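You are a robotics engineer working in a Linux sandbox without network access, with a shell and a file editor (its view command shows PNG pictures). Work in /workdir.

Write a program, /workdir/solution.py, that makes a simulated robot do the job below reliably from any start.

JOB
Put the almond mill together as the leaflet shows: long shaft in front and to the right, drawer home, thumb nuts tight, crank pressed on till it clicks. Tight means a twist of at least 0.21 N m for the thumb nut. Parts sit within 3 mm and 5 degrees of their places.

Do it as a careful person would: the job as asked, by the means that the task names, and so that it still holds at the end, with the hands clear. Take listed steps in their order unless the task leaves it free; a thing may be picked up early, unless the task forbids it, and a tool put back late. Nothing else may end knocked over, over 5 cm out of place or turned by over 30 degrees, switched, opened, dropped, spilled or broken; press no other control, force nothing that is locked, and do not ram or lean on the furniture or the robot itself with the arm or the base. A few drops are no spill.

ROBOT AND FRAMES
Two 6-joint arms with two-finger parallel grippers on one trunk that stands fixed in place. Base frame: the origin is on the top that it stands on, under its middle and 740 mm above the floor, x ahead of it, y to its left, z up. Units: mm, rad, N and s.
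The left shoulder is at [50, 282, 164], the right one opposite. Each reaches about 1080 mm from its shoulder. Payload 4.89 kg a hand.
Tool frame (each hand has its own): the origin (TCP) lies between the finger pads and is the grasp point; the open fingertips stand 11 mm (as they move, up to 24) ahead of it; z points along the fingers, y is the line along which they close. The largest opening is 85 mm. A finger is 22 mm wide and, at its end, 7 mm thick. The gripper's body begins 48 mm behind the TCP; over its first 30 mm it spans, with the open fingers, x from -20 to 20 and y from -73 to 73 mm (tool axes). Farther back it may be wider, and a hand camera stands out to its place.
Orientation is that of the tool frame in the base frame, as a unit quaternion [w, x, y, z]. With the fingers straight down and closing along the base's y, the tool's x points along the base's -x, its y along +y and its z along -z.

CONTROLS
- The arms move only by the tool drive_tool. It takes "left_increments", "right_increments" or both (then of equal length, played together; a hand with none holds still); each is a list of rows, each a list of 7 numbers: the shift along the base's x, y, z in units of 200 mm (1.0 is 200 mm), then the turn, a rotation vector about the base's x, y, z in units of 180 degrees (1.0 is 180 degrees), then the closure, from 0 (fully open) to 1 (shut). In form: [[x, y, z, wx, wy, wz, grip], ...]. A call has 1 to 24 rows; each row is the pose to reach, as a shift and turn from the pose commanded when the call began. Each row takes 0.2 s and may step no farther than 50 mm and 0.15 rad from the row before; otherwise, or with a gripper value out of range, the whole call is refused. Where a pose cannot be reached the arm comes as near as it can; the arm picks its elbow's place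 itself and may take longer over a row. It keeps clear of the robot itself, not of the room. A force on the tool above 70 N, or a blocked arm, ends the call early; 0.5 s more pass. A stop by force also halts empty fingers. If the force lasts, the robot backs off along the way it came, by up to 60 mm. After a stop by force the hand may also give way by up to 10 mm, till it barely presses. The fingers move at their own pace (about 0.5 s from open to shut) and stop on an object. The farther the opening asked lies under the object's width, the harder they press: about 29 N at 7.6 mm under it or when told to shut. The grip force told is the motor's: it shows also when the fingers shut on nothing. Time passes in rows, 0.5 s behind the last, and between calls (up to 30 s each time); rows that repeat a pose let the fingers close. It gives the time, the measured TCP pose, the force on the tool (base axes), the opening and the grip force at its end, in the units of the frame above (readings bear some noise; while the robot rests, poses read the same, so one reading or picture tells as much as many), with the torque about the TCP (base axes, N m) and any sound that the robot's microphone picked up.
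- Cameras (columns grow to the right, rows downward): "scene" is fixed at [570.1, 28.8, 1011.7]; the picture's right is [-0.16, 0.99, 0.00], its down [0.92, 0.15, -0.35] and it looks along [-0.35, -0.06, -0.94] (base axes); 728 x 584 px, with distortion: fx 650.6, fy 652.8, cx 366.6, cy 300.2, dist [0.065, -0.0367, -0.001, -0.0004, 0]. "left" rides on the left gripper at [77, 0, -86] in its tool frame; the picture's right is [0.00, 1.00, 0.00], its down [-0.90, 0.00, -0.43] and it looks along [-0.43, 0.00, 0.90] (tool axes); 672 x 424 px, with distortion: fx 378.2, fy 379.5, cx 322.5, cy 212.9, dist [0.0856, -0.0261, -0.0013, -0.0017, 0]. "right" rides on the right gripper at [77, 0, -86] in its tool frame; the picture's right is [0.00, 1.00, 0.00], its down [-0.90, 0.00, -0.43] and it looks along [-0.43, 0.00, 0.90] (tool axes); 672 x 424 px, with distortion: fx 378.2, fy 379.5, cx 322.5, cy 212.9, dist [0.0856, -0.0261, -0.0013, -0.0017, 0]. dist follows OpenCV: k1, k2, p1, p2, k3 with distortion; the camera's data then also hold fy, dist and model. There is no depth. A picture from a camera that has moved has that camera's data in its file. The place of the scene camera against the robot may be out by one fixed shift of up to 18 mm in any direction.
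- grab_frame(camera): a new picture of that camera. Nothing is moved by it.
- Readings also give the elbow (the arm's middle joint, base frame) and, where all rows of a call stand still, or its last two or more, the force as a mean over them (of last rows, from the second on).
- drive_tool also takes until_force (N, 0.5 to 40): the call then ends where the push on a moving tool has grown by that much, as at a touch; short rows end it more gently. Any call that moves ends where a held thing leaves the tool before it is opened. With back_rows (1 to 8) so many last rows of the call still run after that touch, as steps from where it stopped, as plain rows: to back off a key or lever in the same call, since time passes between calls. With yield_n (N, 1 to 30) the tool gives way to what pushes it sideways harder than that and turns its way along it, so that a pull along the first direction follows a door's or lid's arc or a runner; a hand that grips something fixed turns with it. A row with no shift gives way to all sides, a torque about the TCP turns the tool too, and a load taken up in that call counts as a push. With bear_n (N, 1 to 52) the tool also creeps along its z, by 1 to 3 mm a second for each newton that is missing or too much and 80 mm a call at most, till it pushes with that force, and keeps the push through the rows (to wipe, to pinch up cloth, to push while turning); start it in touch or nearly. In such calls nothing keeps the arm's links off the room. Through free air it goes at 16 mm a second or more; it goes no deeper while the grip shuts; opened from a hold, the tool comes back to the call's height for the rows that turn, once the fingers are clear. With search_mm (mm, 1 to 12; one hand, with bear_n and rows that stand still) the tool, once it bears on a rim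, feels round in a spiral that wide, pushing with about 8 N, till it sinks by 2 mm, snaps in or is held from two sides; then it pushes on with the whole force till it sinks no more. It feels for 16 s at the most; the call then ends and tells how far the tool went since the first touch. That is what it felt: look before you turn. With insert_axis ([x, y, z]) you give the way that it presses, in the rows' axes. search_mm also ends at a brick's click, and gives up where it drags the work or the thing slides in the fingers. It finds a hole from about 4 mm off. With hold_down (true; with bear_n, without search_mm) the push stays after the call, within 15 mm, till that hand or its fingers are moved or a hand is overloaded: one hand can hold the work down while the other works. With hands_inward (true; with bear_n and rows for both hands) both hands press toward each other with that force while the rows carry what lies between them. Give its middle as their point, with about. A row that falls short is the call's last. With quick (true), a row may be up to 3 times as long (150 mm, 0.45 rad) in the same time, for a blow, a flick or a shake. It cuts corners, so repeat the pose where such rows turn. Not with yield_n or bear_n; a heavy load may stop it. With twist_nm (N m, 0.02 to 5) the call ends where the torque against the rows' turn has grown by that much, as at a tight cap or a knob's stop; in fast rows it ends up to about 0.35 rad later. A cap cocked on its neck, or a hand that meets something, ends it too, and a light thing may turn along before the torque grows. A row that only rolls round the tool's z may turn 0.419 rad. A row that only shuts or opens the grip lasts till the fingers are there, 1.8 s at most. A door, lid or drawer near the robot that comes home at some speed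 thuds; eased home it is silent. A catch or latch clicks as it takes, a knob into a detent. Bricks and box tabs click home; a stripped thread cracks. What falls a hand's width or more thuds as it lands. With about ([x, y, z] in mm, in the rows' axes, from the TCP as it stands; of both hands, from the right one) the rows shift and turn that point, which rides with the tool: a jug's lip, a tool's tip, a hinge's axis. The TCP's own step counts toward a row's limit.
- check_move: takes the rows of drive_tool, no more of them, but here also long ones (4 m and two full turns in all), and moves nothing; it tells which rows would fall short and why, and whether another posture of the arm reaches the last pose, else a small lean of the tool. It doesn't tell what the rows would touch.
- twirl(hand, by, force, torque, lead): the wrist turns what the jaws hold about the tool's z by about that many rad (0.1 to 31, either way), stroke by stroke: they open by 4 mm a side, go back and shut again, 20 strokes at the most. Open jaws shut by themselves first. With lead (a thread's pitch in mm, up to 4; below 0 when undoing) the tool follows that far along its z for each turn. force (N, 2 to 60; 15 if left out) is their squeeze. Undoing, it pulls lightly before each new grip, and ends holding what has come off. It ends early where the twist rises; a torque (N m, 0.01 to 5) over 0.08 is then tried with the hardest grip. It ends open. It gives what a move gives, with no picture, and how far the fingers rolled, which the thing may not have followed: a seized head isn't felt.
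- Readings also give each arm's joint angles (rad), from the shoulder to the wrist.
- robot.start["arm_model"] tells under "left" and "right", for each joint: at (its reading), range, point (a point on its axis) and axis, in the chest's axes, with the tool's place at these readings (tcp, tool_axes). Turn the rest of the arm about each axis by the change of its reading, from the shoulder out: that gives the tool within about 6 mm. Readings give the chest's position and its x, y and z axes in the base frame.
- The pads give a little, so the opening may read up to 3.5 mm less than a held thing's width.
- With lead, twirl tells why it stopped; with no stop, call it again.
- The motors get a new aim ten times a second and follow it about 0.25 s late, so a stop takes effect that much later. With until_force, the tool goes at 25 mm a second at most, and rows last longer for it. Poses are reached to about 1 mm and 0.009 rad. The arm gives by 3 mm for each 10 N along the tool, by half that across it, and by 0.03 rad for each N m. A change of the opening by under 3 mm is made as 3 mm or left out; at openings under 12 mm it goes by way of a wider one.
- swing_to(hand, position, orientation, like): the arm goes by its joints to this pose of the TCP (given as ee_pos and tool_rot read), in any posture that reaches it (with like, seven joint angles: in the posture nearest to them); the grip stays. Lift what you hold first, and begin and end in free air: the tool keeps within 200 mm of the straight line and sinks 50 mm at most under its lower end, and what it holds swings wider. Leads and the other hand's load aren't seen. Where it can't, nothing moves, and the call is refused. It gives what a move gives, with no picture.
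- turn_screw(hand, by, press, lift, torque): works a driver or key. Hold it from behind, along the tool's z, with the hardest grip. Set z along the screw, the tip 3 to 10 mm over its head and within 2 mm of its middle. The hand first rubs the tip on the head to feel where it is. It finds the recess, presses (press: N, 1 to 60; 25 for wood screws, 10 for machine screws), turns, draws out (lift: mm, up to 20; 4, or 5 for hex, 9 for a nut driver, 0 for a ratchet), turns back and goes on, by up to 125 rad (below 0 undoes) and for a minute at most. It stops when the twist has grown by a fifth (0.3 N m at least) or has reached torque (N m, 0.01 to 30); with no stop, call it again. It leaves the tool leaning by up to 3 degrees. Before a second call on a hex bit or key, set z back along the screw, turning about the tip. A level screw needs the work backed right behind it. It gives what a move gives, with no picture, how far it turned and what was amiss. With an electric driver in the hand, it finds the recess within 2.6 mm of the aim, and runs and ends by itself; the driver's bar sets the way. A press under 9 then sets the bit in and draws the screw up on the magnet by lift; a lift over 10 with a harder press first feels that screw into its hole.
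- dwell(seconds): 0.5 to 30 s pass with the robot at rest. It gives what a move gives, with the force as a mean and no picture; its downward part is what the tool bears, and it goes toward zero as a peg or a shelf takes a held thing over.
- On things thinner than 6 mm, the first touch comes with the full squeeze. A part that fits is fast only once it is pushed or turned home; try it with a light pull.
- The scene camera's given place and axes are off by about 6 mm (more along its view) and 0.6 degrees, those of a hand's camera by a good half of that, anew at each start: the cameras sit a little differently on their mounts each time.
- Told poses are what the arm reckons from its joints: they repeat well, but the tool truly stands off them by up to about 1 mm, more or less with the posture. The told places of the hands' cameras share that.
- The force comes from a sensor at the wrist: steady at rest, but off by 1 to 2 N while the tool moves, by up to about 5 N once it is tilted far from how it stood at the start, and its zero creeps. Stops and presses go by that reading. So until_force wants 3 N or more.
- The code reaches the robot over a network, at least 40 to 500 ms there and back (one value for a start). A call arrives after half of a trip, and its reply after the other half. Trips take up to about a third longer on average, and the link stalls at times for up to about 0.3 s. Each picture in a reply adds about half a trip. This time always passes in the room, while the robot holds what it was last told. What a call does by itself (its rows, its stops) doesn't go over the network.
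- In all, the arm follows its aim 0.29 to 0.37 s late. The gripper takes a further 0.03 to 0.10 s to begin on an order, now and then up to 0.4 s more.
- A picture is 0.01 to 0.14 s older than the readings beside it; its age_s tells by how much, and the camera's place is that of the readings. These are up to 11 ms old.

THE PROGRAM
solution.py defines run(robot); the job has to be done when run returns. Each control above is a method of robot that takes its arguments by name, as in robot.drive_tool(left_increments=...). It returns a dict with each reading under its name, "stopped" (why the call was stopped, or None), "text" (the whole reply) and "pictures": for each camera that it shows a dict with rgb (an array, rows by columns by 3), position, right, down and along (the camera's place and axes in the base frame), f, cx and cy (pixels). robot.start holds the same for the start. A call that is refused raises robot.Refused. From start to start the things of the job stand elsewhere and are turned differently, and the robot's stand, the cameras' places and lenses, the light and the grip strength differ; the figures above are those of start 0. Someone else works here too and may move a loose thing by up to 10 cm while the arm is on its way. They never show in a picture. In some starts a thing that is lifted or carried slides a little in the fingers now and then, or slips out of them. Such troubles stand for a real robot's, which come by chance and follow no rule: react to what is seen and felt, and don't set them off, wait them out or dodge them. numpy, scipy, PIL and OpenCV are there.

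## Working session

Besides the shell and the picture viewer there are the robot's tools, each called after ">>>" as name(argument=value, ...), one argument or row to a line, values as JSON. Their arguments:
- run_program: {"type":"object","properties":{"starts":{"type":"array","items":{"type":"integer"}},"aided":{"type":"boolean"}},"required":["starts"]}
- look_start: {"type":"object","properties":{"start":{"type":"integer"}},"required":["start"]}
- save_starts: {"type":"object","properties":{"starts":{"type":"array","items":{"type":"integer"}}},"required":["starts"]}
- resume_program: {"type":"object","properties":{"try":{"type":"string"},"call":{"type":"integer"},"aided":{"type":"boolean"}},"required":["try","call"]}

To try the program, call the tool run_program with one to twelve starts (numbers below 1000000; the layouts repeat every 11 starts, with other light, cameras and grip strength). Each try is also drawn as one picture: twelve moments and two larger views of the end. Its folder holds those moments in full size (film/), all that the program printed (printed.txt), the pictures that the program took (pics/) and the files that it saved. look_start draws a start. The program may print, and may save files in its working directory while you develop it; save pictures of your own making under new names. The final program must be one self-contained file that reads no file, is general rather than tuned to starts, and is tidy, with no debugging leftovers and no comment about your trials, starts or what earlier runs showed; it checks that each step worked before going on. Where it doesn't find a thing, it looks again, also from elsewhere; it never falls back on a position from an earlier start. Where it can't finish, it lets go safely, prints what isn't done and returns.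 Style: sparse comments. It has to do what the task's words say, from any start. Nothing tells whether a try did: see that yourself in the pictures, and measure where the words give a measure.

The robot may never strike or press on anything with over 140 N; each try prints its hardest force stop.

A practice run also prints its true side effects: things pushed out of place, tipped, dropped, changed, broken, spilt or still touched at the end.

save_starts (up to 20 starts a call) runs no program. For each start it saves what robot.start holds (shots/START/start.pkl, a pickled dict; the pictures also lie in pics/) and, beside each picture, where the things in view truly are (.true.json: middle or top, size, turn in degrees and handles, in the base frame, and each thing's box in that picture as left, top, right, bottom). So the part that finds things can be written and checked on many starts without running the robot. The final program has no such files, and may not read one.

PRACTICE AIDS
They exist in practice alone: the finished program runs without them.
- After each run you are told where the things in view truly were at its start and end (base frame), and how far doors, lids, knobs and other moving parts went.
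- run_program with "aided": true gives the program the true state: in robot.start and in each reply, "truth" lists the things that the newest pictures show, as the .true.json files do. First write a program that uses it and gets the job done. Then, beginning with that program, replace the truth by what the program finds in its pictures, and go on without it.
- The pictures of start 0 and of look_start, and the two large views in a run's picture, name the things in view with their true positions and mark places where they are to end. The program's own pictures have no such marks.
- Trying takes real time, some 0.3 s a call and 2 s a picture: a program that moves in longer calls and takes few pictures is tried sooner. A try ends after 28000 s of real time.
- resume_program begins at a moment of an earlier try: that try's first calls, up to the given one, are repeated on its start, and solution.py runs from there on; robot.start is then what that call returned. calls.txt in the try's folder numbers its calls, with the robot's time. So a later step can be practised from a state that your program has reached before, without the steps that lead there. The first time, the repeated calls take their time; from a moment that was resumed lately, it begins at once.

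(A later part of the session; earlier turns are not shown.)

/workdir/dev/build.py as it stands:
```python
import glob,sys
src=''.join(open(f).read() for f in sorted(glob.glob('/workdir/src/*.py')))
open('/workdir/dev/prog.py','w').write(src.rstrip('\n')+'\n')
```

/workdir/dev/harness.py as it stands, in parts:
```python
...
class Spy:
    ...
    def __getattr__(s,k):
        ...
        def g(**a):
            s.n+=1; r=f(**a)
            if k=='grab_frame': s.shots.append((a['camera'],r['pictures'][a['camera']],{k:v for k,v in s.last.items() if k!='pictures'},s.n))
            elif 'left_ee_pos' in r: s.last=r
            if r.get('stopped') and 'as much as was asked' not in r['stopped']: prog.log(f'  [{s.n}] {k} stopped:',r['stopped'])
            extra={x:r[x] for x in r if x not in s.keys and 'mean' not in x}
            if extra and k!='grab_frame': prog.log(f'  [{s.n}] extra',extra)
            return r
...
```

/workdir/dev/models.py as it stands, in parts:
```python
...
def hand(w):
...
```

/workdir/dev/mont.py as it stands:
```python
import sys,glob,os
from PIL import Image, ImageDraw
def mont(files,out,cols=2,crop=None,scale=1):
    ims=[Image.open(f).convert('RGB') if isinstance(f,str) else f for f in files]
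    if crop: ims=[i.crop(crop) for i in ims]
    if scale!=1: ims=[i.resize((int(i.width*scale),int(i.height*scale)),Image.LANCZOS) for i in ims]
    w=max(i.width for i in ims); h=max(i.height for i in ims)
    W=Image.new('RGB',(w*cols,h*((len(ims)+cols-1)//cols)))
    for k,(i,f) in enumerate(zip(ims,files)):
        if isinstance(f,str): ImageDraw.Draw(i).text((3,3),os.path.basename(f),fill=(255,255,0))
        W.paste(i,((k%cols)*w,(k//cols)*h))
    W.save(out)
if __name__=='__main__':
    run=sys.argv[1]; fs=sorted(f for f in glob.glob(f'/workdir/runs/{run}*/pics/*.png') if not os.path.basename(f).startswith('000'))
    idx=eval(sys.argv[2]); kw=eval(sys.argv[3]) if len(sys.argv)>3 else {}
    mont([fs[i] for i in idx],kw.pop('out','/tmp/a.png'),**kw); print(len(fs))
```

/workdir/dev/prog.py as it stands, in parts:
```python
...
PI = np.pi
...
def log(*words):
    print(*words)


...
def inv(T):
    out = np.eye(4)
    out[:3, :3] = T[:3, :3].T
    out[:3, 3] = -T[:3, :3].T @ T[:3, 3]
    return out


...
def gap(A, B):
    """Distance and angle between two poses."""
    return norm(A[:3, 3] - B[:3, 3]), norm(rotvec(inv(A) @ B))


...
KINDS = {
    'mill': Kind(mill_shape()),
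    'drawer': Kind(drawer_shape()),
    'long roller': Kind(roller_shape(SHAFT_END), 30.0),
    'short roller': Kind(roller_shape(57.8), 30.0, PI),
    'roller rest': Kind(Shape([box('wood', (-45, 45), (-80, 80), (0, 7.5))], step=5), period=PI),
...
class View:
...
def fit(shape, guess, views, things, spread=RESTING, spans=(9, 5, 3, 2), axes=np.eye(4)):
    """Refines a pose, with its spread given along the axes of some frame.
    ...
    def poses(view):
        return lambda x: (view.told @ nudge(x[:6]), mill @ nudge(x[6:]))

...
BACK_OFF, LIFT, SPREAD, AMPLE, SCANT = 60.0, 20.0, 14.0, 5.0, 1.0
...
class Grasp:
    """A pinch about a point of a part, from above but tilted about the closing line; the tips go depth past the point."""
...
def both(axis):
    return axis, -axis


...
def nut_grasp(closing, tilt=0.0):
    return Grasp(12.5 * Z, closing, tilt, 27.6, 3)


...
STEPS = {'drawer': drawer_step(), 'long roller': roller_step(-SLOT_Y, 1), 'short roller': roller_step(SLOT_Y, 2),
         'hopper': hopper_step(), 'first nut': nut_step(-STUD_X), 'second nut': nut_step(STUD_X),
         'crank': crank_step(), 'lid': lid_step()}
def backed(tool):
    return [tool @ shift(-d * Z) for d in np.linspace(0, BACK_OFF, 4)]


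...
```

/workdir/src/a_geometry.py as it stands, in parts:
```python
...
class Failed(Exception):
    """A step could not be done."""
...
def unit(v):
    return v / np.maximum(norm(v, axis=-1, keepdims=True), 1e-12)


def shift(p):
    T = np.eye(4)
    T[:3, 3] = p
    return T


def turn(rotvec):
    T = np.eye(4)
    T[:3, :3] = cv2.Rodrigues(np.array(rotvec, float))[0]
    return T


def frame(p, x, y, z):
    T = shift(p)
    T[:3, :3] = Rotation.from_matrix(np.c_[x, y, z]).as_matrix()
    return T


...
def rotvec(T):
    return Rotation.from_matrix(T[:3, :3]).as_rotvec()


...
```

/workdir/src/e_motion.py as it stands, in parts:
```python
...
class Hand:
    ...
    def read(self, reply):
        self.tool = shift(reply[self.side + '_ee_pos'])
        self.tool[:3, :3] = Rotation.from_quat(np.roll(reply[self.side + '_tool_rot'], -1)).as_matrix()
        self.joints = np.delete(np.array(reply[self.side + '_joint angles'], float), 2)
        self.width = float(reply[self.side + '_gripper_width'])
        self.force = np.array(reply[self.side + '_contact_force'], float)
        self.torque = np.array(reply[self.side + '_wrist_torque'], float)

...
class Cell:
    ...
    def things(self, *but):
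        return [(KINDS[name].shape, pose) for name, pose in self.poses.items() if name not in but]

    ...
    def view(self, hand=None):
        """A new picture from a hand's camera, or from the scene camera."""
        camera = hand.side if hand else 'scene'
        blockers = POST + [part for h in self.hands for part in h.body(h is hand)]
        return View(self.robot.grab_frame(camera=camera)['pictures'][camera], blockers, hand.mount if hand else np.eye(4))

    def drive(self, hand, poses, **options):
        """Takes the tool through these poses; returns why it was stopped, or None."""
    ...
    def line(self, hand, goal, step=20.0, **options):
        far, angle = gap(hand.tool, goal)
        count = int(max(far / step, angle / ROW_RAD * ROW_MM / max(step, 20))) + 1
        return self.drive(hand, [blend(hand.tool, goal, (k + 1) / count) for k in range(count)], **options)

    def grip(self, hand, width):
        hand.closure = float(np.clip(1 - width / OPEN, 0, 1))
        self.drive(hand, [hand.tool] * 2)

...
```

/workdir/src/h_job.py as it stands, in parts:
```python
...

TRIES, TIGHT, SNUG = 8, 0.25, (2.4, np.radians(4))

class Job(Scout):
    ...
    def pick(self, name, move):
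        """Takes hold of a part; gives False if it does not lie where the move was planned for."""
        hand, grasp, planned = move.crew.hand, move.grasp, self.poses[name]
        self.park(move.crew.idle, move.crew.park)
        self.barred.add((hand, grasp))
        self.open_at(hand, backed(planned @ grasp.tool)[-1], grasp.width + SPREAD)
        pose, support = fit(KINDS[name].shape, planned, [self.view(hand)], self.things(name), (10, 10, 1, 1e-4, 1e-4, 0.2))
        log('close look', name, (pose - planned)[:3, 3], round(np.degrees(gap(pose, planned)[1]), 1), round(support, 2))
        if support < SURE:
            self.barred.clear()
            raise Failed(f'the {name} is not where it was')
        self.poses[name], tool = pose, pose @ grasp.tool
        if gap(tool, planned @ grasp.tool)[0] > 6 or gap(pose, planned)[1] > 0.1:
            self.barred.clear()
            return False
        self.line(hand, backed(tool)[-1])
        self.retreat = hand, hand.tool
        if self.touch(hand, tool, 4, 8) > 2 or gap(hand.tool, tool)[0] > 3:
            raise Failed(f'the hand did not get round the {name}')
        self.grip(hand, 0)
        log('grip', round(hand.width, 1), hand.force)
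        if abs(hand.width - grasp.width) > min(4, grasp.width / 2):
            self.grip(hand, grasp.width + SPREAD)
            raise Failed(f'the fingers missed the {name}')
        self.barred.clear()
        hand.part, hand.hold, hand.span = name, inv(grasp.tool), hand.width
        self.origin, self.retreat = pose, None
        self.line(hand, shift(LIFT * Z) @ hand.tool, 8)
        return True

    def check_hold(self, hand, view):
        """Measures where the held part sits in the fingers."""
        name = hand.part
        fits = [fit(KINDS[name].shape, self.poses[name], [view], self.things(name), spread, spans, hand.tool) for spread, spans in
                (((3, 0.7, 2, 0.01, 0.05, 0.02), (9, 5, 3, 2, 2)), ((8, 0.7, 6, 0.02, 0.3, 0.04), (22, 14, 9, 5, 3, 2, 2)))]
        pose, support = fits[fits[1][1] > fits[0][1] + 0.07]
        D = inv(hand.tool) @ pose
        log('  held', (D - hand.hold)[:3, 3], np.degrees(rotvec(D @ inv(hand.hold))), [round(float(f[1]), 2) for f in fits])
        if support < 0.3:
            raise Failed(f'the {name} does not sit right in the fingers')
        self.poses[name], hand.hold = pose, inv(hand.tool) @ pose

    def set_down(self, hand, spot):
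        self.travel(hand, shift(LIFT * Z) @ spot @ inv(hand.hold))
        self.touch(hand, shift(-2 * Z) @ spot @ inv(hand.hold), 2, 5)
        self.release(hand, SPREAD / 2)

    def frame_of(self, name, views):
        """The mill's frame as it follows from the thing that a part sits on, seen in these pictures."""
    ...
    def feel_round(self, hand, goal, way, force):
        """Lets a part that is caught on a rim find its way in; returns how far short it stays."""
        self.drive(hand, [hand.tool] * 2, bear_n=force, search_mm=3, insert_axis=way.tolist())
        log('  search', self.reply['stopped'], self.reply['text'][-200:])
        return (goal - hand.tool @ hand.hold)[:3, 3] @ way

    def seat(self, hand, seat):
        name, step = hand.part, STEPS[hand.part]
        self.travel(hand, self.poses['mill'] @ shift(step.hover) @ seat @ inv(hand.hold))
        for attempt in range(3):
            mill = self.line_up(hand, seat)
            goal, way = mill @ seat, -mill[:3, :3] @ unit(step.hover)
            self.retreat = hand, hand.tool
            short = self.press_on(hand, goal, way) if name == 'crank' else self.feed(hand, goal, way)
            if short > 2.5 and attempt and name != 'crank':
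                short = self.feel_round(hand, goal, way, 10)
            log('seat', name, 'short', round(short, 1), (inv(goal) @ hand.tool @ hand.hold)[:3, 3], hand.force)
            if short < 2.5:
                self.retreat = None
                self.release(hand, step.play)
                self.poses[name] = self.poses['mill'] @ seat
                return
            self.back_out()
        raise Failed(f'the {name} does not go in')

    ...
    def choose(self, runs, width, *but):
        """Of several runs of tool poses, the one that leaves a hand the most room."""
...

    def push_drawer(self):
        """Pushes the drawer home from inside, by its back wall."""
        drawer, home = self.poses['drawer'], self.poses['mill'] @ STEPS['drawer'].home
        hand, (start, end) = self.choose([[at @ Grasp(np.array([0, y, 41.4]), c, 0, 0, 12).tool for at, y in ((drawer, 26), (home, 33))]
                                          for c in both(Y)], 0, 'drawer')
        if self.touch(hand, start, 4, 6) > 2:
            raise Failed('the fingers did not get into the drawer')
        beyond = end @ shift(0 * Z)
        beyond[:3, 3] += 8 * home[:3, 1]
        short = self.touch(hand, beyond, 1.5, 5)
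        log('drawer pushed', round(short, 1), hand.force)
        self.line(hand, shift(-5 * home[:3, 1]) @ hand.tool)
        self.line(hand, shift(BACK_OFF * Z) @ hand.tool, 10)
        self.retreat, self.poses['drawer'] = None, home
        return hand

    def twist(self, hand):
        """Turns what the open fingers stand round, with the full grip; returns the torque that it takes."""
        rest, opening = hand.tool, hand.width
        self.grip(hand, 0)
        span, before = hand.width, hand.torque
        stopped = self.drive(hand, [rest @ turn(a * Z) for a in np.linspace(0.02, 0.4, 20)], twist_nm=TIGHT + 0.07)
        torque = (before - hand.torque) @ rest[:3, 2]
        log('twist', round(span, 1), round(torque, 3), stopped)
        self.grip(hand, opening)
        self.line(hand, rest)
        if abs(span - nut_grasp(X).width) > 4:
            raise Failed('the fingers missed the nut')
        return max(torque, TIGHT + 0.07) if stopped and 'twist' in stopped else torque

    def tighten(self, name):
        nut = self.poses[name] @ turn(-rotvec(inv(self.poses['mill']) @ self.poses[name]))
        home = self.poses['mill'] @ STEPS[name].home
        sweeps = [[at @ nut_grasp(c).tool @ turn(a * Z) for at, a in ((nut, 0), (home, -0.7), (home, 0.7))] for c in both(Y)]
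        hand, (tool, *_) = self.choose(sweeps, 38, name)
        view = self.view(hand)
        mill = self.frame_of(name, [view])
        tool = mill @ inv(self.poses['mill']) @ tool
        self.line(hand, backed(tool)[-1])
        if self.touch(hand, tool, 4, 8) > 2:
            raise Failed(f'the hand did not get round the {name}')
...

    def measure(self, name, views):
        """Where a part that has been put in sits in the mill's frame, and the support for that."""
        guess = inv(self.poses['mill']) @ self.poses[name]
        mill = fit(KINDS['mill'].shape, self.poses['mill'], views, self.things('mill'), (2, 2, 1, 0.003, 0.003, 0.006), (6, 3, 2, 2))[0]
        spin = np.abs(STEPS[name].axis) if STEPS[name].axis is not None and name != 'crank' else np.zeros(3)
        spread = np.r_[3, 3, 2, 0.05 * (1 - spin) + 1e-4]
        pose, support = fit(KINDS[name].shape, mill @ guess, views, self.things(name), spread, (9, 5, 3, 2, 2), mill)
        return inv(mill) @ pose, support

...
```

>>> run_program(
  starts=[4,0],
)

```text
start 4: the program crashed; ended at 114 s after 38 calls; force stops 0; side effects: am drawer is still touched; picture: runs/018_start4/film.png
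truly, at the start (base frame, mm): flour drawer middle [45.0, 130.0, 21.0], turned -60.0 degrees; short shaft roller middle [250.0, -199.0, 30.0], turned 2.0 degrees; long shaft roller middle [166.0, -224.0, 30.0], turned 17.0 degrees; mill hopper middle [226.0, 232.0, 28.0], turned -116.0 degrees; hopper lid middle [23.0, 293.0, 17.0], turned -127.0 degrees; thumb nut middle [91.0, -115.0, 9.0], turned -64.0 degrees; thumb nut middle [37.0, -125.0, 9.0], turned -57.0 degrees; mill crank middle [19.0, -271.0, 9.0], turned -30.0 degrees; leaflet middle [440.0, 22.0, 133.0], turned -96.0 degrees; roller rest middle [208.0, -200.0, 7.0], turned -89.0 degrees
truly, at the end (base frame, mm): flour drawer middle [136.0, 10.0, 159.0], turned -90.0 degrees; short shaft roller middle [250.0, -199.0, 30.0], turned 2.0 degrees; long shaft roller middle [166.0, -224.0, 30.0], turned 17.0 degrees; mill hopper middle [226.0, 232.0, 28.0], turned -116.0 degrees; hopper lid middle [23.0, 293.0, 17.0], turned -127.0 degrees; thumb nut middle [91.0, -115.0, 9.0], turned -64.0 degrees; thumb nut middle [37.0, -125.0, 9.0], turned -57.0 degrees; mill crank middle [19.0, -271.0, 9.0], turned -30.0 degrees; leaflet middle [440.0, 22.0, 133.0], turned -96.0 degrees; roller rest middle [208.0, -200.0, 7.0], turned -89.0 degrees; gun barrel middle [230.0, -580.0, 45.0], turned -90.0 degrees; round nozzle middle [125.0, -524.0, 22.0], turned -90.0 degrees
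Traceback (most recent call last):
  File "solution.py", line 8, in run
    job.install(name); save(job,name.replace(' ','_'))
    ~~~~~~~~~~~^^^^^^
  File "/workdir/dev/prog.py", line 1570, in install
    hand = self.bring(name)
  File "/workdir/dev/prog.py", line 1555, in bring
    self.seat(hand, move.seat)
    ~~~~~~~~~^^^^^^^^^^^^^^^^^
  File "/workdir/dev/prog.py", line 1430, in seat
    mill = self.line_up(hand, seat)
  File "/workdir/dev/prog.py", line 1401, in line_up
    self.check_hold(hand, view)
    ~~~~~~~~~~~~~~~^^^^^^^^^^^^
  File "/workdir/dev/prog.py", line 1372, in check_hold
    pose, support = fits[fits[1][1] > fits[0][1] + 0.07]
                    ~~~~^^^^^^^^^^^^^^^^^^^^^^^^^^^^^^^^
TypeError: list indices must be integers or slices, not numpy.bool

start 0: the program crashed; ended at 116 s after 41 calls; force stops 0; side effects: am drawer is still touched; picture: runs/018_start0/film.png
truly, at the start (base frame, mm): flour drawer middle [267.0, -94.0, 21.0], turned 100.0 degrees; short shaft roller middle [34.0, 247.0, 30.0], turned 153.0 degrees; long shaft roller middle [119.0, 228.0, 30.0], turned 167.0 degrees; mill hopper middle [61.0, -168.0, 28.0], turned 105.0 degrees; hopper lid middle [314.0, -273.0, 17.0], turned 142.0 degrees; thumb nut middle [320.0, 62.0, 9.0], turned 126.0 degrees; thumb nut middle [285.0, 195.0, 9.0], turned 103.0 degrees; mill crank middle [259.0, 302.0, 9.0], turned -179.0 degrees
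truly, at the end (base frame, mm): flour drawer middle [165.0, 40.0, 158.0], turned 90.0 degrees; short shaft roller middle [34.0, 247.0, 30.0], turned 153.0 degrees; long shaft roller middle [119.0, 228.0, 30.0], turned 167.0 degrees; mill hopper middle [61.0, -168.0, 28.0], turned 105.0 degrees; hopper lid middle [314.0, -273.0, 17.0], turned 142.0 degrees; thumb nut middle [320.0, 62.0, 9.0], turned 126.0 degrees; thumb nut middle [285.0, 195.0, 9.0], turned 103.0 degrees; mill crank middle [259.0, 302.0, 9.0], turned -179.0 degrees; roller rest middle [71.0, 227.0, 7.0], turned 62.0 degrees; leaflet middle [-166.0, -61.0, 133.0], turned 88.0 degrees
Traceback (most recent call last):
  File "solution.py", line 8, in run
    job.install(name); save(job,name.replace(' ','_'))
    ~~~~~~~~~~~^^^^^^
  File "/workdir/dev/prog.py", line 1570, in install
    hand = self.bring(name)
  File "/workdir/dev/prog.py", line 1555, in bring
    self.seat(hand, move.seat)
    ~~~~~~~~~^^^^^^^^^^^^^^^^^
  File "/workdir/dev/prog.py", line 1430, in seat
    mill = self.line_up(hand, seat)
  File "/workdir/dev/prog.py", line 1401, in line_up
    self.check_hold(hand, view)
    ~~~~~~~~~~~~~~~^^^^^^^^^^^^
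  File "/workdir/dev/prog.py", line 1372, in check_hold
    pose, support = fits[fits[1][1] > fits[0][1] + 0.07]
                    ~~~~^^^^^^^^^^^^^^^^^^^^^^^^^^^^^^^^
TypeError: list indices must be integers or slices, not numpy.bool
```

```bash
cd /workdir; sed -i 's/fits\[fits\[1\]\[1\] > fits\[0\]\[1\] + 0.07\]/fits[int(fits[1][1] > fits[0][1] + 0.07)]/' src/h_job.py; python3 dev/build.py; cat runs/018_start4/log.txt runs/018_start0/log.txt; wc -l src/*
```

```text
   1   [1] extra {"left joints allow a turn about the tool's z of": [2.967, -3.142]}
   2   [2] extra {"right joints allow a turn about the tool's z of": [3.142, -2.967]}
   5   [5] extra {"left joints allow a turn about the tool's z of": [3.142, -2.793]}
   6   [6] extra {"right joints allow a turn about the tool's z of": [2.793, -3.142]}
   8 mill [167.79  11.15   0.  ] 0.47707992168968755
  10   [10] extra {"right joints allow a turn about the tool's z of": [3.142, -2.967]}
  11   [11] extra {"left joints allow a turn about the tool's z of": [3.316, -2.618]}
  13   [13] extra {"left joints allow a turn about the tool's z of": [1.222, -4.712]}
  15   [15] extra {"left joints allow a turn about the tool's z of": [4.189, -1.745]}
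  16   [16] extra {"left joints allow a turn about the tool's z of": [5.585, -0.349]}
  17 mount left [-1.25 -1.22 -3.33] mill [164.23   9.67   0.01]
  18   [18] extra {"left joints allow a turn about the tool's z of": [2.967, -3.142]}
  19   [19] extra {"right joints allow a turn about the tool's z of": [3.491, -2.443]}
  21   [21] extra {"right joints allow a turn about the tool's z of": [1.571, -4.363]}
  23   [23] extra {"right joints allow a turn about the tool's z of": [4.363, -1.571]}
  24   [24] extra {"right joints allow a turn about the tool's z of": [5.585, -0.349]}
  25 mount right [-2.28 -2.37 -7.65] mill [164.68  10.33   0.01]
  25 search drawer (array([ 53.07, 133.79,   0.  ]), -60) 0.44 0.67
  25 search short roller (array([ 250.04, -199.37,   30.  ]), 92) 0.69 0.84
  25 search long roller (array([ 165.84, -201.29,   30.  ]), 92) 0.56 0.75
  25 search hopper (array([225.54, 231.35,   0.  ]), 64) 0.75 0.72
  25 search lid (array([ 22.1, 292.7,   0. ]), 53) 0.69 0.7
  25 search roller rest (array([ 207.77, -200.71,    0.  ]), 91) 0.39 0.88
  25 search crank (array([   8.12, -230.34,    9.  ]), -120) 0.68 0.82
  25 search first nut (array([  37.21, -125.31,   -0.  ]), 0) 0.78 0.64
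  25 search second nut (array([  89.19, -114.58,   -0.  ]), 0) 0.78 0.62
  26   [26] extra {"right joints allow a turn about the tool's z of": [5.411, -0.524]}
  27 long ends [0.   0.43 0.02 0.  ]
  27 == state survey call 27 t 77.3
  27 plan drawer left [ 330. -310.  330.] room 5.0 tilt 0 0
  28   [28] extra {"right joints allow a turn about the tool's z of": [3.491, -2.443]}
  29   [29] extra {"right joints allow a turn about the tool's z of": [3.142, -2.967]}
  30   [30] extra {"left joints allow a turn about the tool's z of": [2.967, -3.142]}
  31   [31] extra {"left joints allow a turn about the tool's z of": [2.793, -3.142]}
  32 close look drawer [-0.56 -0.35  0.33] 0.1 0.71
  33   [33] extra {"left joints allow a turn about the tool's z of": [2.793, -3.142]}
  34   [34] extra {"left joints allow a turn about the tool's z of": [2.793, -3.142]}
  35   [35] extra {"left joints allow a turn about the tool's z of": [2.793, -3.142]}
  35 grip 3.9 [ 0.3 -1.   0.6]
  36   [36] extra {"left joints allow a turn about the tool's z of": [2.793, -3.142]}
  37   [37] extra {"left joints allow a turn about the tool's z of": [2.269, -3.665]}
   1   [1] extra {"left joints allow a turn about the tool's z of": [2.967, -3.142]}
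   2   [2] extra {"right joints allow a turn about the tool's z of": [3.142, -2.967]}
   5   [5] extra {"left joints allow a turn about the tool's z of": [3.142, -2.793]}
   6   [6] extra {"right joints allow a turn about the tool's z of": [2.793, -3.142]}
   8 mill [131.39  40.37  -0.  ] 0.46398659503041695
  10   [10] extra {"right joints allow a turn about the tool's z of": [3.142, -2.967]}
  11   [11] extra {"left joints allow a turn about the tool's z of": [3.491, -2.618]}
  13   [13] extra {"left joints allow a turn about the tool's z of": [1.396, -4.712]}
  15   [15] extra {"left joints allow a turn about the tool's z of": [4.189, -1.745]}
  16   [16] extra {"left joints allow a turn about the tool's z of": [5.585, -0.349]}
  17 mount left [-1.08 -0.08 -0.47] mill [134.61  39.02   0.01]
  18   [18] extra {"left joints allow a turn about the tool's z of": [2.967, -3.142]}
  19   [19] extra {"right joints allow a turn about the tool's z of": [4.014, -1.92]}
  21   [21] extra {"right joints allow a turn about the tool's z of": [1.92, -4.014]}
  23   [23] extra {"right joints allow a turn about the tool's z of": [4.712, -1.396]}
  24   [24] extra {"right joints allow a turn about the tool's z of": [5.411, -0.524]}
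  25 mount right [ 0.07  3.06 -1.86] mill [135.3   39.71   0.02]
  25 search drawer (array([257.32, -96.21,  -0.  ]), 100) 0.38 0.76
  25 search short roller (array([ 35.41, 245.65,  30.  ]), 62) 0.59 0.79
  25 search long roller (array([109.22, 205.95,  30.  ]), 62) 0.56 0.79
  25 search hopper (array([  60.44, -169.16,   -0.  ]), 105) 0.69 0.84
  25 search lid (array([ 314.07, -274.08,    0.  ]), 142) 0.65 0.85
  25 search roller rest (array([ 71.26, 226.45,  -0.  ]), 62) 0.44 0.78
  25 search crank (array([290.55, 270.57,   9.  ]), 91) 0.48 0.85
  25 search first nut (array([285.49, 193.35,  -0.  ]), 0) 0.73 0.63
  25 search second nut (array([320.29,  61.78,  -0.  ]), 0) 0.37 0.73
  26   [26] extra {"right joints allow a turn about the tool's z of": [3.665, -2.269]}
  27   [27] extra {"right joints allow a turn about the tool's z of": [3.142, -2.967]}
  28   [28] extra {"left joints allow a turn about the tool's z of": [1.047, -1.047]}
  29 long ends [0.32 0.01 0.27 0.  ]
  30   [30] extra {"left joints allow a turn about the tool's z of": [4.887, -1.047]}
  31 long ends [0.88 0.01 0.31 0.02]
  31 == state survey call 31 t 89.3
  31 plan drawer right [330. 310. 330.] room 5.0 tilt 0 0
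  32   [32] extra {"left joints allow a turn about the tool's z of": [2.967, -3.142]}
  33   [33] extra {"right joints allow a turn about the tool's z of": [3.142, -2.967]}
  34   [34] extra {"right joints allow a turn about the tool's z of": [4.014, -2.094]}
  35 close look drawer [0.02 0.04 0.62] 0.2 0.58
  36   [36] extra {"right joints allow a turn about the tool's z of": [4.014, -2.094]}
  37   [37] extra {"right joints allow a turn about the tool's z of": [4.014, -2.094]}
  38   [38] extra {"right joints allow a turn about the tool's z of": [4.014, -2.094]}
  38 grip 3.9 [ 1.5 -0.1  0.2]
  39   [39] extra {"right joints allow a turn about the tool's z of": [4.014, -2.094]}
  40   [40] extra {"right joints allow a turn about the tool's z of": [3.316, -2.618]}
  230 src/a_geometry.py
  101 src/b_parts.py
  137 src/c_arm.py
  283 src/d_vision.py
  208 src/e_motion.py
  216 src/f_plan.py
  135 src/g_look.py
  273 src/h_job.py
 1583 total
```

>>> run_program(
  starts=[4,0],
)

```text
start 4: the program crashed; ended at 511 s after 149 calls; force stops 0; side effects: am hopper is still touched; picture: runs/019_start4/film.png
truly, at the start (base frame, mm): flour drawer middle [45.0, 130.0, 21.0], turned -60.0 degrees; short shaft roller middle [250.0, -199.0, 30.0], turned 2.0 degrees; long shaft roller middle [166.0, -224.0, 30.0], turned 17.0 degrees; mill hopper middle [226.0, 232.0, 28.0], turned -116.0 degrees; hopper lid middle [23.0, 293.0, 17.0], turned -127.0 degrees; thumb nut middle [91.0, -115.0, 9.0], turned -64.0 degrees; thumb nut middle [37.0, -125.0, 9.0], turned -57.0 degrees; mill crank middle [19.0, -271.0, 9.0], turned -30.0 degrees; leaflet middle [440.0, 22.0, 133.0], turned -96.0 degrees; roller rest middle [208.0, -200.0, 7.0],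 turned -89.0 degrees
truly, at the end (base frame, mm): flour drawer middle [155.0, 10.0, 29.0], turned -90.0 degrees; short shaft roller middle [187.0, 9.0, 98.0], turned -180.0 degrees; long shaft roller middle [143.0, -13.0, 98.0], turned 1.0 degrees; mill hopper middle [165.0, 9.0, 153.0], turned 91.0 degrees; hopper lid middle [23.0, 293.0, 17.0], turned -127.0 degrees; thumb nut middle [165.0, 78.0, 139.0], turned 64.0 degrees; thumb nut middle [37.0, -125.0, 9.0], turned -57.0 degrees; mill crank middle [19.0, -271.0, 9.0], turned -30.0 degrees; leaflet middle [440.0, 22.0, 133.0], turned -96.0 degrees; roller rest middle [208.0, -200.0, 7.0], turned -89.0 degrees
Traceback (most recent call last):
  File "solution.py", line 8, in run
    job.install(name); save(job,name.replace(' ','_'))
    ~~~~~~~~~~~^^^^^^
  File "/workdir/dev/prog.py", line 1572, in install
    hand = self.push_drawer() if name == 'drawer' else self.tighten(name) if 'nut' in name else hand
                                                       ~~~~~~~~~~~~^^^^^^
  File "/workdir/dev/prog.py", line 1509, in tighten
    self.line(hand, shift((hand.tool - tool)[2, 3] * Z) @ tool)
    ~~~~~~~~~^^^^^^^^^^^^^^^^^^^^^^^^^^^^^^^^^^^^^^^^^^^^^^^^^^
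  File "/workdir/dev/prog.py", line 891, in line
    return self.drive(hand, [blend(hand.tool, goal, (k + 1) / count) for k in range(count)], **options)
           ~~~~~~~~~~^^^^^^^^^^^^^^^^^^^^^^^^^^^^^^^^^^^^^^^^^^^^^^^^^^^^^^^^^^^^^^^^^^^^^^^^^^^^^^^^^^
  File "/workdir/dev/prog.py", line 880, in drive
    self.reply = self.note(self.robot.drive_tool(**{hand.side + '_increments': rows}, **options))
                           ~~~~~~~~~~~~~~~~~~~~~^^^^^^^^^^^^^^^^^^^^^^^^^^^^^^^^^^^^^^^^^^^^^^^^
  File "/workdir/dev/harness.py", line 12, in g
    s.n+=1; r=f(**a)
              ~^^^^^
Refused: -0.003529411764705781 is not a number from 0 to 1

start 0: the program crashed; ended at 148 s after 56 calls; force stops 0; side effects: none; picture: runs/019_start0/film.png
truly, at the start (base frame, mm): flour drawer middle [267.0, -94.0, 21.0], turned 100.0 degrees; short shaft roller middle [34.0, 247.0, 30.0], turned 153.0 degrees; long shaft roller middle [119.0, 228.0, 30.0], turned 167.0 degrees; mill hopper middle [61.0, -168.0, 28.0], turned 105.0 degrees; hopper lid middle [314.0, -273.0, 17.0], turned 142.0 degrees; thumb nut middle [320.0, 62.0, 9.0], turned 126.0 degrees; thumb nut middle [285.0, 195.0, 9.0], turned 103.0 degrees; mill crank middle [259.0, 302.0, 9.0], turned -179.0 degrees
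truly, at the end (base frame, mm): flour drawer middle [164.0, 41.0, 29.0], turned 90.0 degrees; short shaft roller middle [34.0, 247.0, 30.0], turned 153.0 degrees; long shaft roller middle [119.0, 228.0, 30.0], turned 167.0 degrees; mill hopper middle [61.0, -168.0, 28.0], turned 105.0 degrees; hopper lid middle [314.0, -273.0, 17.0], turned 142.0 degrees; thumb nut middle [320.0, 62.0, 9.0], turned 126.0 degrees; thumb nut middle [285.0, 195.0, 9.0], turned 103.0 degrees; mill crank middle [259.0, 302.0, 9.0], turned -179.0 degrees; roller rest middle [71.0, 227.0, 7.0], turned 62.0 degrees; leaflet middle [-166.0, -61.0, 133.0], turned 88.0 degrees
Trying again: the fingers missed the drawer.
Trying again: no hand has room.
Trying again: no hand has room.
Trying again: no hand has room.
Trying again: no hand has room.
Trying again: no hand has room.
Trying again: no hand has room.
Trying again: no hand has room.
Traceback (most recent call last):
  File "solution.py", line 8, in run
    job.install(name); save(job,name.replace(' ','_'))
    ~~~~~~~~~~~^^^^^^
  File "/workdir/dev/prog.py", line 1583, in install
    raise Failed(f'the {name} could not be put in')
prog.Failed: the drawer could not be put in
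```

```bash
cd /workdir; sed -i "s/and 'mean' not in x}/and 'mean' not in x and 'allow' not in x}/" dev/harness.py; grep -v allow runs/019_start4/log.txt | sed -n '14,200p'; echo; grep -v allow runs/019_start0/log.txt | sed -n '15,200p'
```

```text
  27 == state survey call 27 t 77.8
  27 plan drawer left [ 330. -310.  330.] room 5.0 tilt 0 0
  32 close look drawer [-0.97 -0.22  0.34] 0.2 0.64
  35 grip 3.9 [ 0.7 -0.4  0.2]
  38   held [-1.09 -0.93  1.21] [-0.31 -0.42 -0.31] [0.56, 0.63]
  38   mill [-1.65 -1.63 -0.38] 0.72
  40   held [0.06 0.01 0.16] [ 0.07 -0.18  0.03] [0.6, 0.58]
  40   mill [-1.54 -1.49 -0.53] 0.74
  44 seat drawer short 1.1 [1.11 0.19 0.82] [ 0.3 -0.8  0.5]
  46 choose left 5.0
  50 drawer pushed 5.7 [-1.5 -0.8  0. ]
  53 check drawer [ 0.85 -0.71 -0.28] 1.2 0.74
  53 == state drawer call 53 t 146.3
  53 plan long roller right [330. 310. 330.] room 5.0 tilt 10 10
  58 close look long roller [ 0.63 -0.24 -0.01] 0.5 0.64
  61 grip 49.9 [-1.2  0.3  1.6]
  64   held [-0.3   0.38  0.71] [0.21 0.   0.07] [0.77, 0.77]
  64   mill [ 0.77 -0.64  0.4 ] 0.66
  66   held [-0.4  -0.11 -0.17] [0.21 0.01 0.07] [0.76, 0.75]
  66   mill [ 0.67 -0.62  0.66] 0.64
  69 seat long roller short -0.3 [-0.1   0.36 -0.31] [ 0.3  0.5 -1.4]
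  72 check long roller [-0.44  0.78  0.38] 0.7 0.69
  72 == state long_roller call 72 t 192.8
  72 plan short roller right [330. 310. 330.] room 5.0 tilt 0 0
  76 close look short roller [-0.54  0.08  0.11] 0.6 0.81
  79 grip 49.9 [0.1 0.6 1.6]
  83   held [ 0.22  0.44 -0.64] [ 0.23 -0.01 -0.35] [0.68, 0.67]
  83   mill [ 0.57 -0.28  0.29] 0.66
  86 seat short roller short 0.7 [0.91 0.02 0.69] [ 1.1  0.4 -1.2]
  89 check short roller [0.7  0.59 2.55] 0.1 0.84
  93 check short roller [ 0.86 -0.68  0.03] 0.2 0.61
  93 == state short_roller call 93 t 249.8
  93 plan hopper left [ 330. -310.  330.] room 5.0 tilt 10 10
  96 close look hopper [ 0.49 -0.7  -0.35] 0.0 0.86
  99 grip 55.9 [ 0.4 -0.5 -0.2]
 103   held [-1.1  -0.21  0.38] [ 0.36 -0.46 -0.09] [0.72, 0.74]
 103   mill [-1.09  0.44 -0.16] 0.7
 106 seat hopper short 0.4 [-0.   -0.05  0.36] [ 0.4 -1.2 -2.4]
 109 check hopper [-0.63 -0.38  0.37] 0.4 0.8
 109 == state hopper call 109 t 285.4
 109 plan first nut right [330. 310. 330.] room 5.0 tilt 0 0
 114 close look first nut [2.41 0.15 0.45] 0.0 0.77
 117 grip 28.1 [-0.4  0.1  1. ]
 122   held [-1.52  0.36  0.69] [-0.15  1.07  0.01] [0.62, 0.59]
 122   mill [ 0.53 -0.43  0.18] 0.65
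 124   held [-0.17  0.2   0.74] [-0.12  0.45  0.01] [0.67, 0.68]
 124   mill [ 0.64 -0.56  0.09] 0.69
 126 seat first nut short 7.2 [-0.24 -0.6   7.22] [-1.2  0.7  0.5]
 128   held [-0.49 -0.09  0.92] [-0.18 -0.37  0.02] [0.66, 0.58]
 128   mill [ 0.35 -0.26  0.19] 0.66
 130   held [-0.18  0.29 -0.21] [-0.14 -0.26  0.01] [0.63, 0.66]
 130   mill [ 0.81 -0.57  0.15] 0.68
 133   [133] drive_tool stopped: stopped in row 2 (right hand): it sank and bears again, or is held from two sides; the commanded pose is now the measured one
 133   search stopped in row 2 (right hand): it sank and bears again, or is held from two sides; the commanded pose is now the measured one .2, 164.1]
chest axes: [[1.0, 0.0, 0.0], [0.0, 1.0, 0.0], [0.0, 0.0, 1.0]]
stopped in row 2 (right hand): it sank and bears again, or is held from two sides; the commanded pose is now the measured one
 133 seat first nut short -1.3 [ 0.41 -2.28 -1.27] [-0.4 -0.1  1.9]
 135 choose right 3.424316775152205
 137   mill [ 0.1  -1.07  0.1 ] 0.62
 140 twirl None [-0.35 -0.48  3.3 ] 424.4
 145 twist 27.6 0.05 None
 148 twirl the force on the tool changed by as much as was asked; the commanded pose is now the measured one [ -1.16  -0.58 -24.  ] 510.8

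  27 plan drawer right [330. 310. 330.] room 5.0 tilt 0 0
  31 close look drawer [-0.79 -0.01  0.91] 0.1 0.55
  34 grip 0.0 [ 0.7  0.6 -0.1]
  40 search drawer (array([ 324.43, -114.26,    0.  ]), 99) 0.42 0.63
  40 plan drawer right [330. 310. 330.] room 5.0 tilt 0 0
  42 close look drawer [-1.02 -0.11 -0.15] 0.1 0.77
  45 grip 3.9 [0.3 1.9 0.5]
  48   held [-0.03 -0.12  1.37] [ 0.01 -0.21  0.42] [0.71, 0.7]
  48   mill [-0.47  0.21 -0.08] 0.77
  50   held [-0.09 -0.14 -0.07] [ 0.1  -0.04  0.06] [0.71, 0.71]
  50   mill [-0.56  0.26 -0.11] 0.75
  54 seat drawer short -0.7 [-0.12 -0.29 -0.75] [0.6 0.9 1.8]
  56 choose right -2.701474241986425
  56 choose right -2.701474241986425
  56 choose right -2.701474241986425
  56 choose right -2.701474241986425
  56 choose right -2.701474241986425
  56 choose right -2.701474241986425
  56 choose right -2.701474241986425
```

```bash
cd /workdir; ls runs/019_start4/pics | tail -12; ls runs/019_start4/film; tail -22 runs/019_start4/calls.txt | tr '\n' ';'; python3 dev/mont.py 019_start4 '[-5,-4,-2,-1]' "dict(cols=2)"
```

```text
143_right.json
143_right.png
153_right.json
153_right.png
155_right.json
155_right.png
159_right.json
159_right.png
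161_right.json
161_right.png
169_right.json
169_right.png
00_0s.png
01_18s.png
02_46s.png
03_78s.png
04_101s.png
05_138s.png
06_169s.png
07_211s.png
08_250s.png
09_294s.png
10_424s.png
11_511s.png
127 335.6 s drive_tool;128 335.9 s grab_frame;129 337.5 s drive_tool;130 337.7 s grab_frame;131 339.2 s drive_tool;132 342.5 s drive_tool;133 345.3 s drive_tool;134 346.9 s drive_tool;135 349.2 s drive_tool;136 353.3 s drive_tool;137 353.6 s grab_frame;138 354.9 s drive_tool;139 359.0 s drive_tool;140 424.4 s twirl;141 430.1 s drive_tool;142 435.8 s drive_tool;143 437.7 s drive_tool;144 439.2 s drive_tool;145 444.1 s drive_tool;146 445.6 s drive_tool;147 447.9 s drive_tool;148 510.8 s twirl;33
```

View /tmp/a.png

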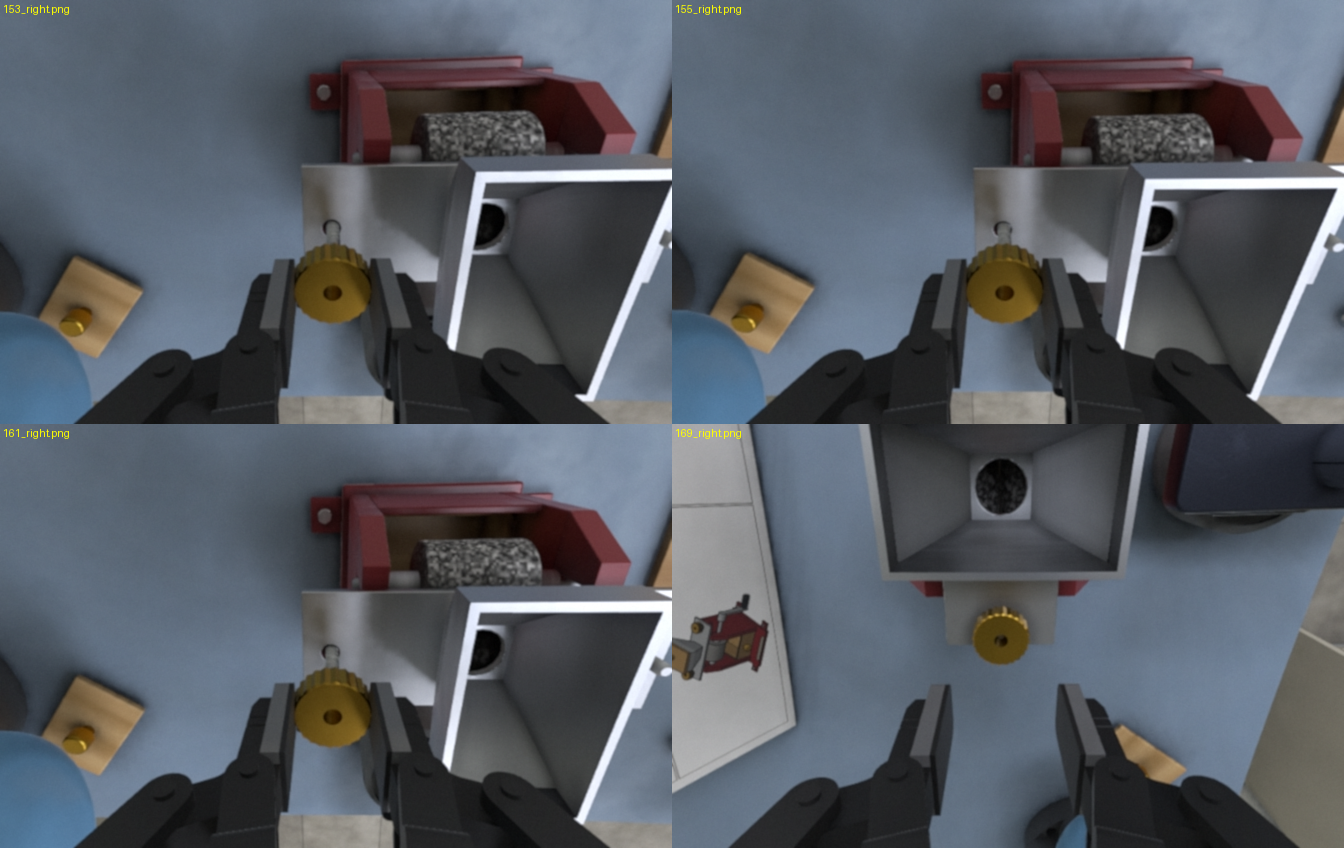

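View /workdir/runs/019_start4/film.png

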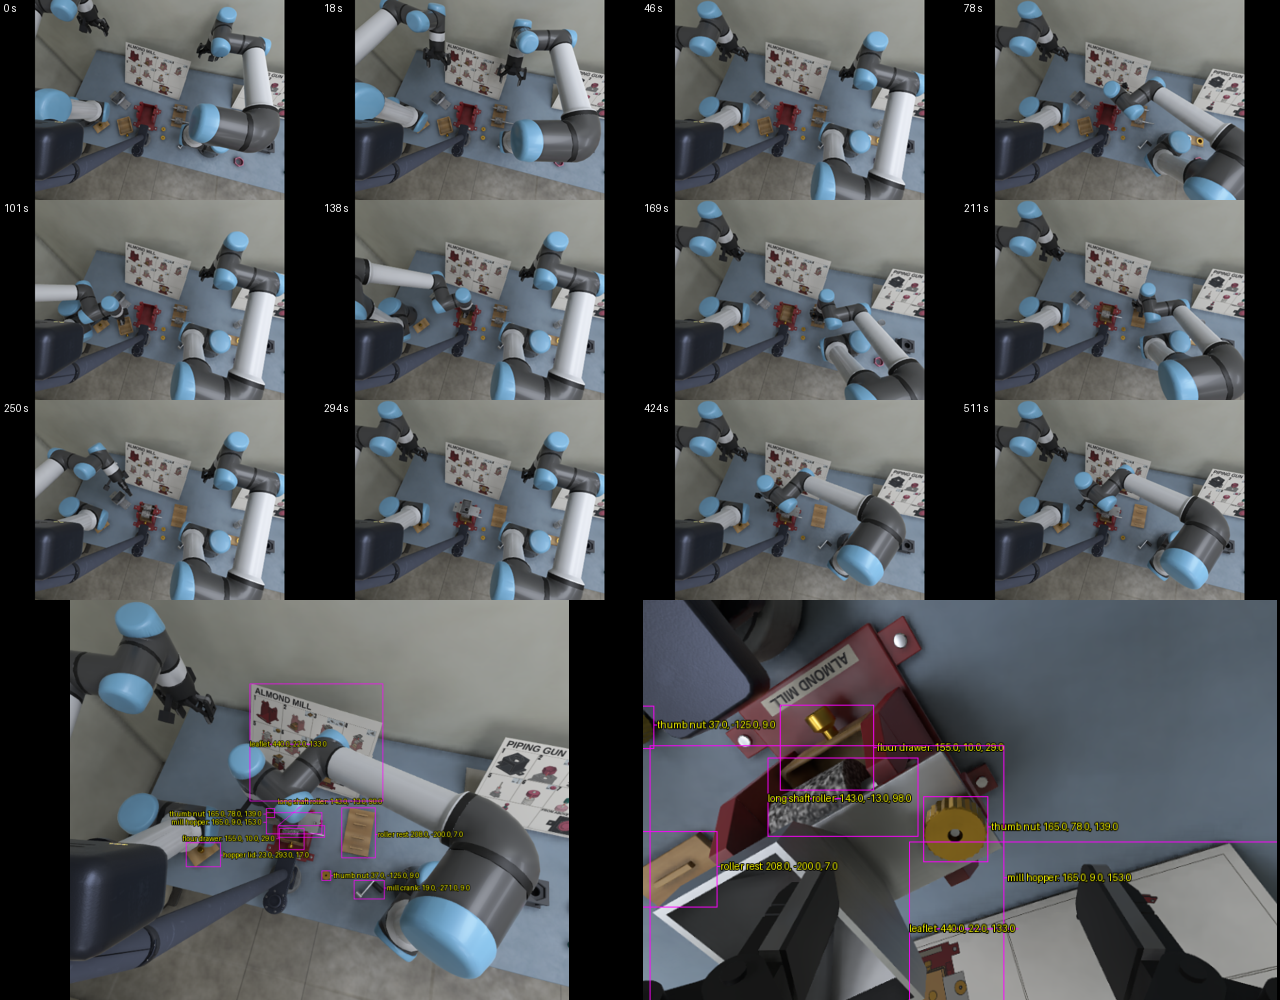

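```bash
cd /workdir; python3 - <<'E'
s=open('src/h_job.py').read()
def cut(a,b,new):
    global s
    i=s.index(a); j=s.index(b,i); s=s[:i]+new+s[j:]
cut("        self.grip(hand, 0)\n        log('grip'","    def set_down",'''        self.grip(hand, 0)
        held, support = fit(KINDS[name].shape, pose, [self.view(hand)], self.things(name), (4, 4, 0.4, 1e-4, 1e-4, 0.1), (14, 9, 5, 3, 2, 2))
        log('grip', round(hand.width, 1), hand.force, (inv(hand.tool) @ held - inv(grasp.tool))[:3, 3], round(np.degrees(gap(held, pose)[1]), 1), round(support, 2))
        if abs(hand.width - grasp.width) > min(4, grasp.width / 2) or support < 0.3 or gap(held, pose)[0] > 5:
            self.grip(hand, grasp.width + SPREAD)
            raise Failed(f'the fingers missed the {name}')
        self.barred.clear()
        hand.part, hand.hold, hand.span = name, inv(hand.tool) @ held, hand.width
        self.origin, self.retreat = held, None
        self.line(hand, shift(LIFT * Z) @ hand.tool, 8)
        return True

    def check_hold(self, hand, view):
        """Follows the held part if it has slid in the fingers, which it likeliest does downward."""
        name, closing = hand.part, hand.tool[:3, 1]
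        level = unit(np.cross(closing, Z))
        axes = frame(0 * Z, level, closing, np.cross(level, closing))
        fits = [fit(KINDS[name].shape, self.poses[name], [view], self.things(name), spread, spans, axes) for spread, spans in
                (((0.5, 0.5, 3, 0.01, 0.04, 0.01), (9, 5, 3, 2, 2)), ((6, 0.7, 8, 0.02, 0.3, 0.04), (22, 14, 9, 5, 3, 2, 2)))]
        pose, support = fits[int(fits[1][1] > fits[0][1] + 0.1)]
        log('  held', *[(((inv(hand.tool) @ f[0]) - hand.hold)[:3, 3], np.degrees(rotvec(inv(hand.tool) @ f[0] @ inv(hand.hold))), round(float(f[1]), 2)) for f in fits])
        if support < 0.3:
            raise Failed(f'the {name} does not sit right in the fingers')
        if np.any(np.greater(gap(pose, self.poses[name]), (0.5, 0.008))):
            self.poses[name], hand.hold = pose, inv(hand.tool) @ pose

''')
s=s.replace("if short > 2.5 and attempt and name != 'crank':","if short > 2.5 and name != 'crank':")
s=s.replace("        log('  search', self.reply['stopped'], self.reply['text'][-200:])\n","")
cut("    def push_drawer","    def measure",'''    def push_drawer(self):
        """Pushes the drawer home with shut fingers, by its back wall or by its knob."""
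        drawer, home = self.poses['drawer'], self.poses['mill'] @ STEPS['drawer'].home
        runs = [[at @ Grasp(np.array([0, y, z]), c, 0, 0, 12).tool for at, y in ((drawer, touch - 9), (home, touch))]
                for touch, z in ((35.6, 41.4), (-84.8, 28)) for c in both(Y)]
        hand, (start, end) = self.choose(runs, 0, 'drawer')
        if self.touch(hand, start, 4, 6) > 2:
            raise Failed('the fingers did not get to the drawer')
        short = self.touch(hand, shift(6 * home[:3, 1]) @ end, 1.5, 5)
        log('drawer pushed', round(short, 1), hand.force)
        self.line(hand, shift(-5 * home[:3, 1]) @ hand.tool)
        self.line(hand, shift(BACK_OFF * Z) @ hand.tool, 10)
        self.retreat, self.poses['drawer'] = None, home
        return hand

    def rolls(self, hand, angle, step):
        return [hand.tool @ turn(a * Z) for a in np.linspace(0, angle, int(abs(angle) / step) + 2)[1:]]

    def stroke(self, hand, start, slowly):
        """Takes a new grip on the nut and turns it on; returns the twist that this took."""
        self.drive(hand, self.rolls(hand, rotvec(inv(hand.tool) @ start)[2], 0.4) + [start])
        self.grip(hand, 0)
        span, before, limit = hand.width, hand.torque, 1.3 * TIGHT if slowly else 0.5 * TIGHT
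        stopped = self.drive(hand, self.rolls(hand, *((0.45, 0.02) if slowly else (2 * SWING, 0.4))), twist_nm=limit)
        twist = (before - hand.torque) @ start[:3, 2]
        log('  stroke', slowly, round(span, 1), round(twist, 3), round(rotvec(inv(start) @ hand.tool)[2], 2), hand.force, (inv(start) @ hand.tool)[:3, 3], stopped and stopped[:50])
        self.grip(hand, NUT_OPENING)
        if abs(span - nut_grasp(X).width) > 4:
            raise Failed('the fingers missed the nut')
        return max(twist, limit) if stopped and 'twist' in stopped else twist

    def tighten(self, name):
        """Runs a nut down in strokes that keep the fingers clear of the hopper, then pulls it tight."""
        home = self.poses['mill'] @ STEPS[name].home
        height = max((self.poses[name] - home)[2, 3], 0)
        sweeps = [[shift(z * Z) @ home @ nut_grasp(c).tool @ turn(a * Z) for z, a in ((height, 0), (0, -SWING), (0, SWING))]
                  for c in both(Y)]
        hand, (tool, *_) = self.choose(sweeps, NUT_OPENING, name)
        tool = self.frame_of(name, [self.view(hand)]) @ inv(self.poses['mill']) @ tool
        self.line(hand, backed(tool)[-1])
        if self.touch(hand, tool, 4, 8) > 2:
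            raise Failed(f'the hand did not get round the {name}')
        twist = sunk = 0
        for _ in range(STROKES):
            slowly = twist > 0.4 * TIGHT
            twist = self.stroke(hand, tool @ shift(min(sunk, height) * Z) @ turn(-SWING * Z), slowly)
            sunk += PITCH * SWING / PI * (not slowly)
            if slowly and twist > TIGHT:
                self.line(hand, hand.tool @ shift(-BACK_OFF * Z), 10)
                self.retreat, self.poses[name] = None, home
                return hand
        raise Failed(f'the {name} does not get tight')

''')
s=s.replace("spread = np.r_[3, 3, 2, 0.05","spread = np.r_[3, 3, 1, 0.05")
s=s.replace("TRIES, TIGHT, SNUG = 8, 0.25, (2.4, np.radians(4))","TRIES, SNUG = 8, (2.4, np.radians(4))\nTIGHT, PITCH, SWING, STROKES, NUT_OPENING = 0.25, 1.0, 0.95, 40, 35.0")
open('src/h_job.py','w').write(s)
s=open('src/e_motion.py').read()
s=s.replace("self.drive(hand, [hand.tool] * 2)","self.drive(hand, [hand.tool])")
open('src/e_motion.py','w').write(s)
E
python3 dev/build.py
```

```text
(no output)
```

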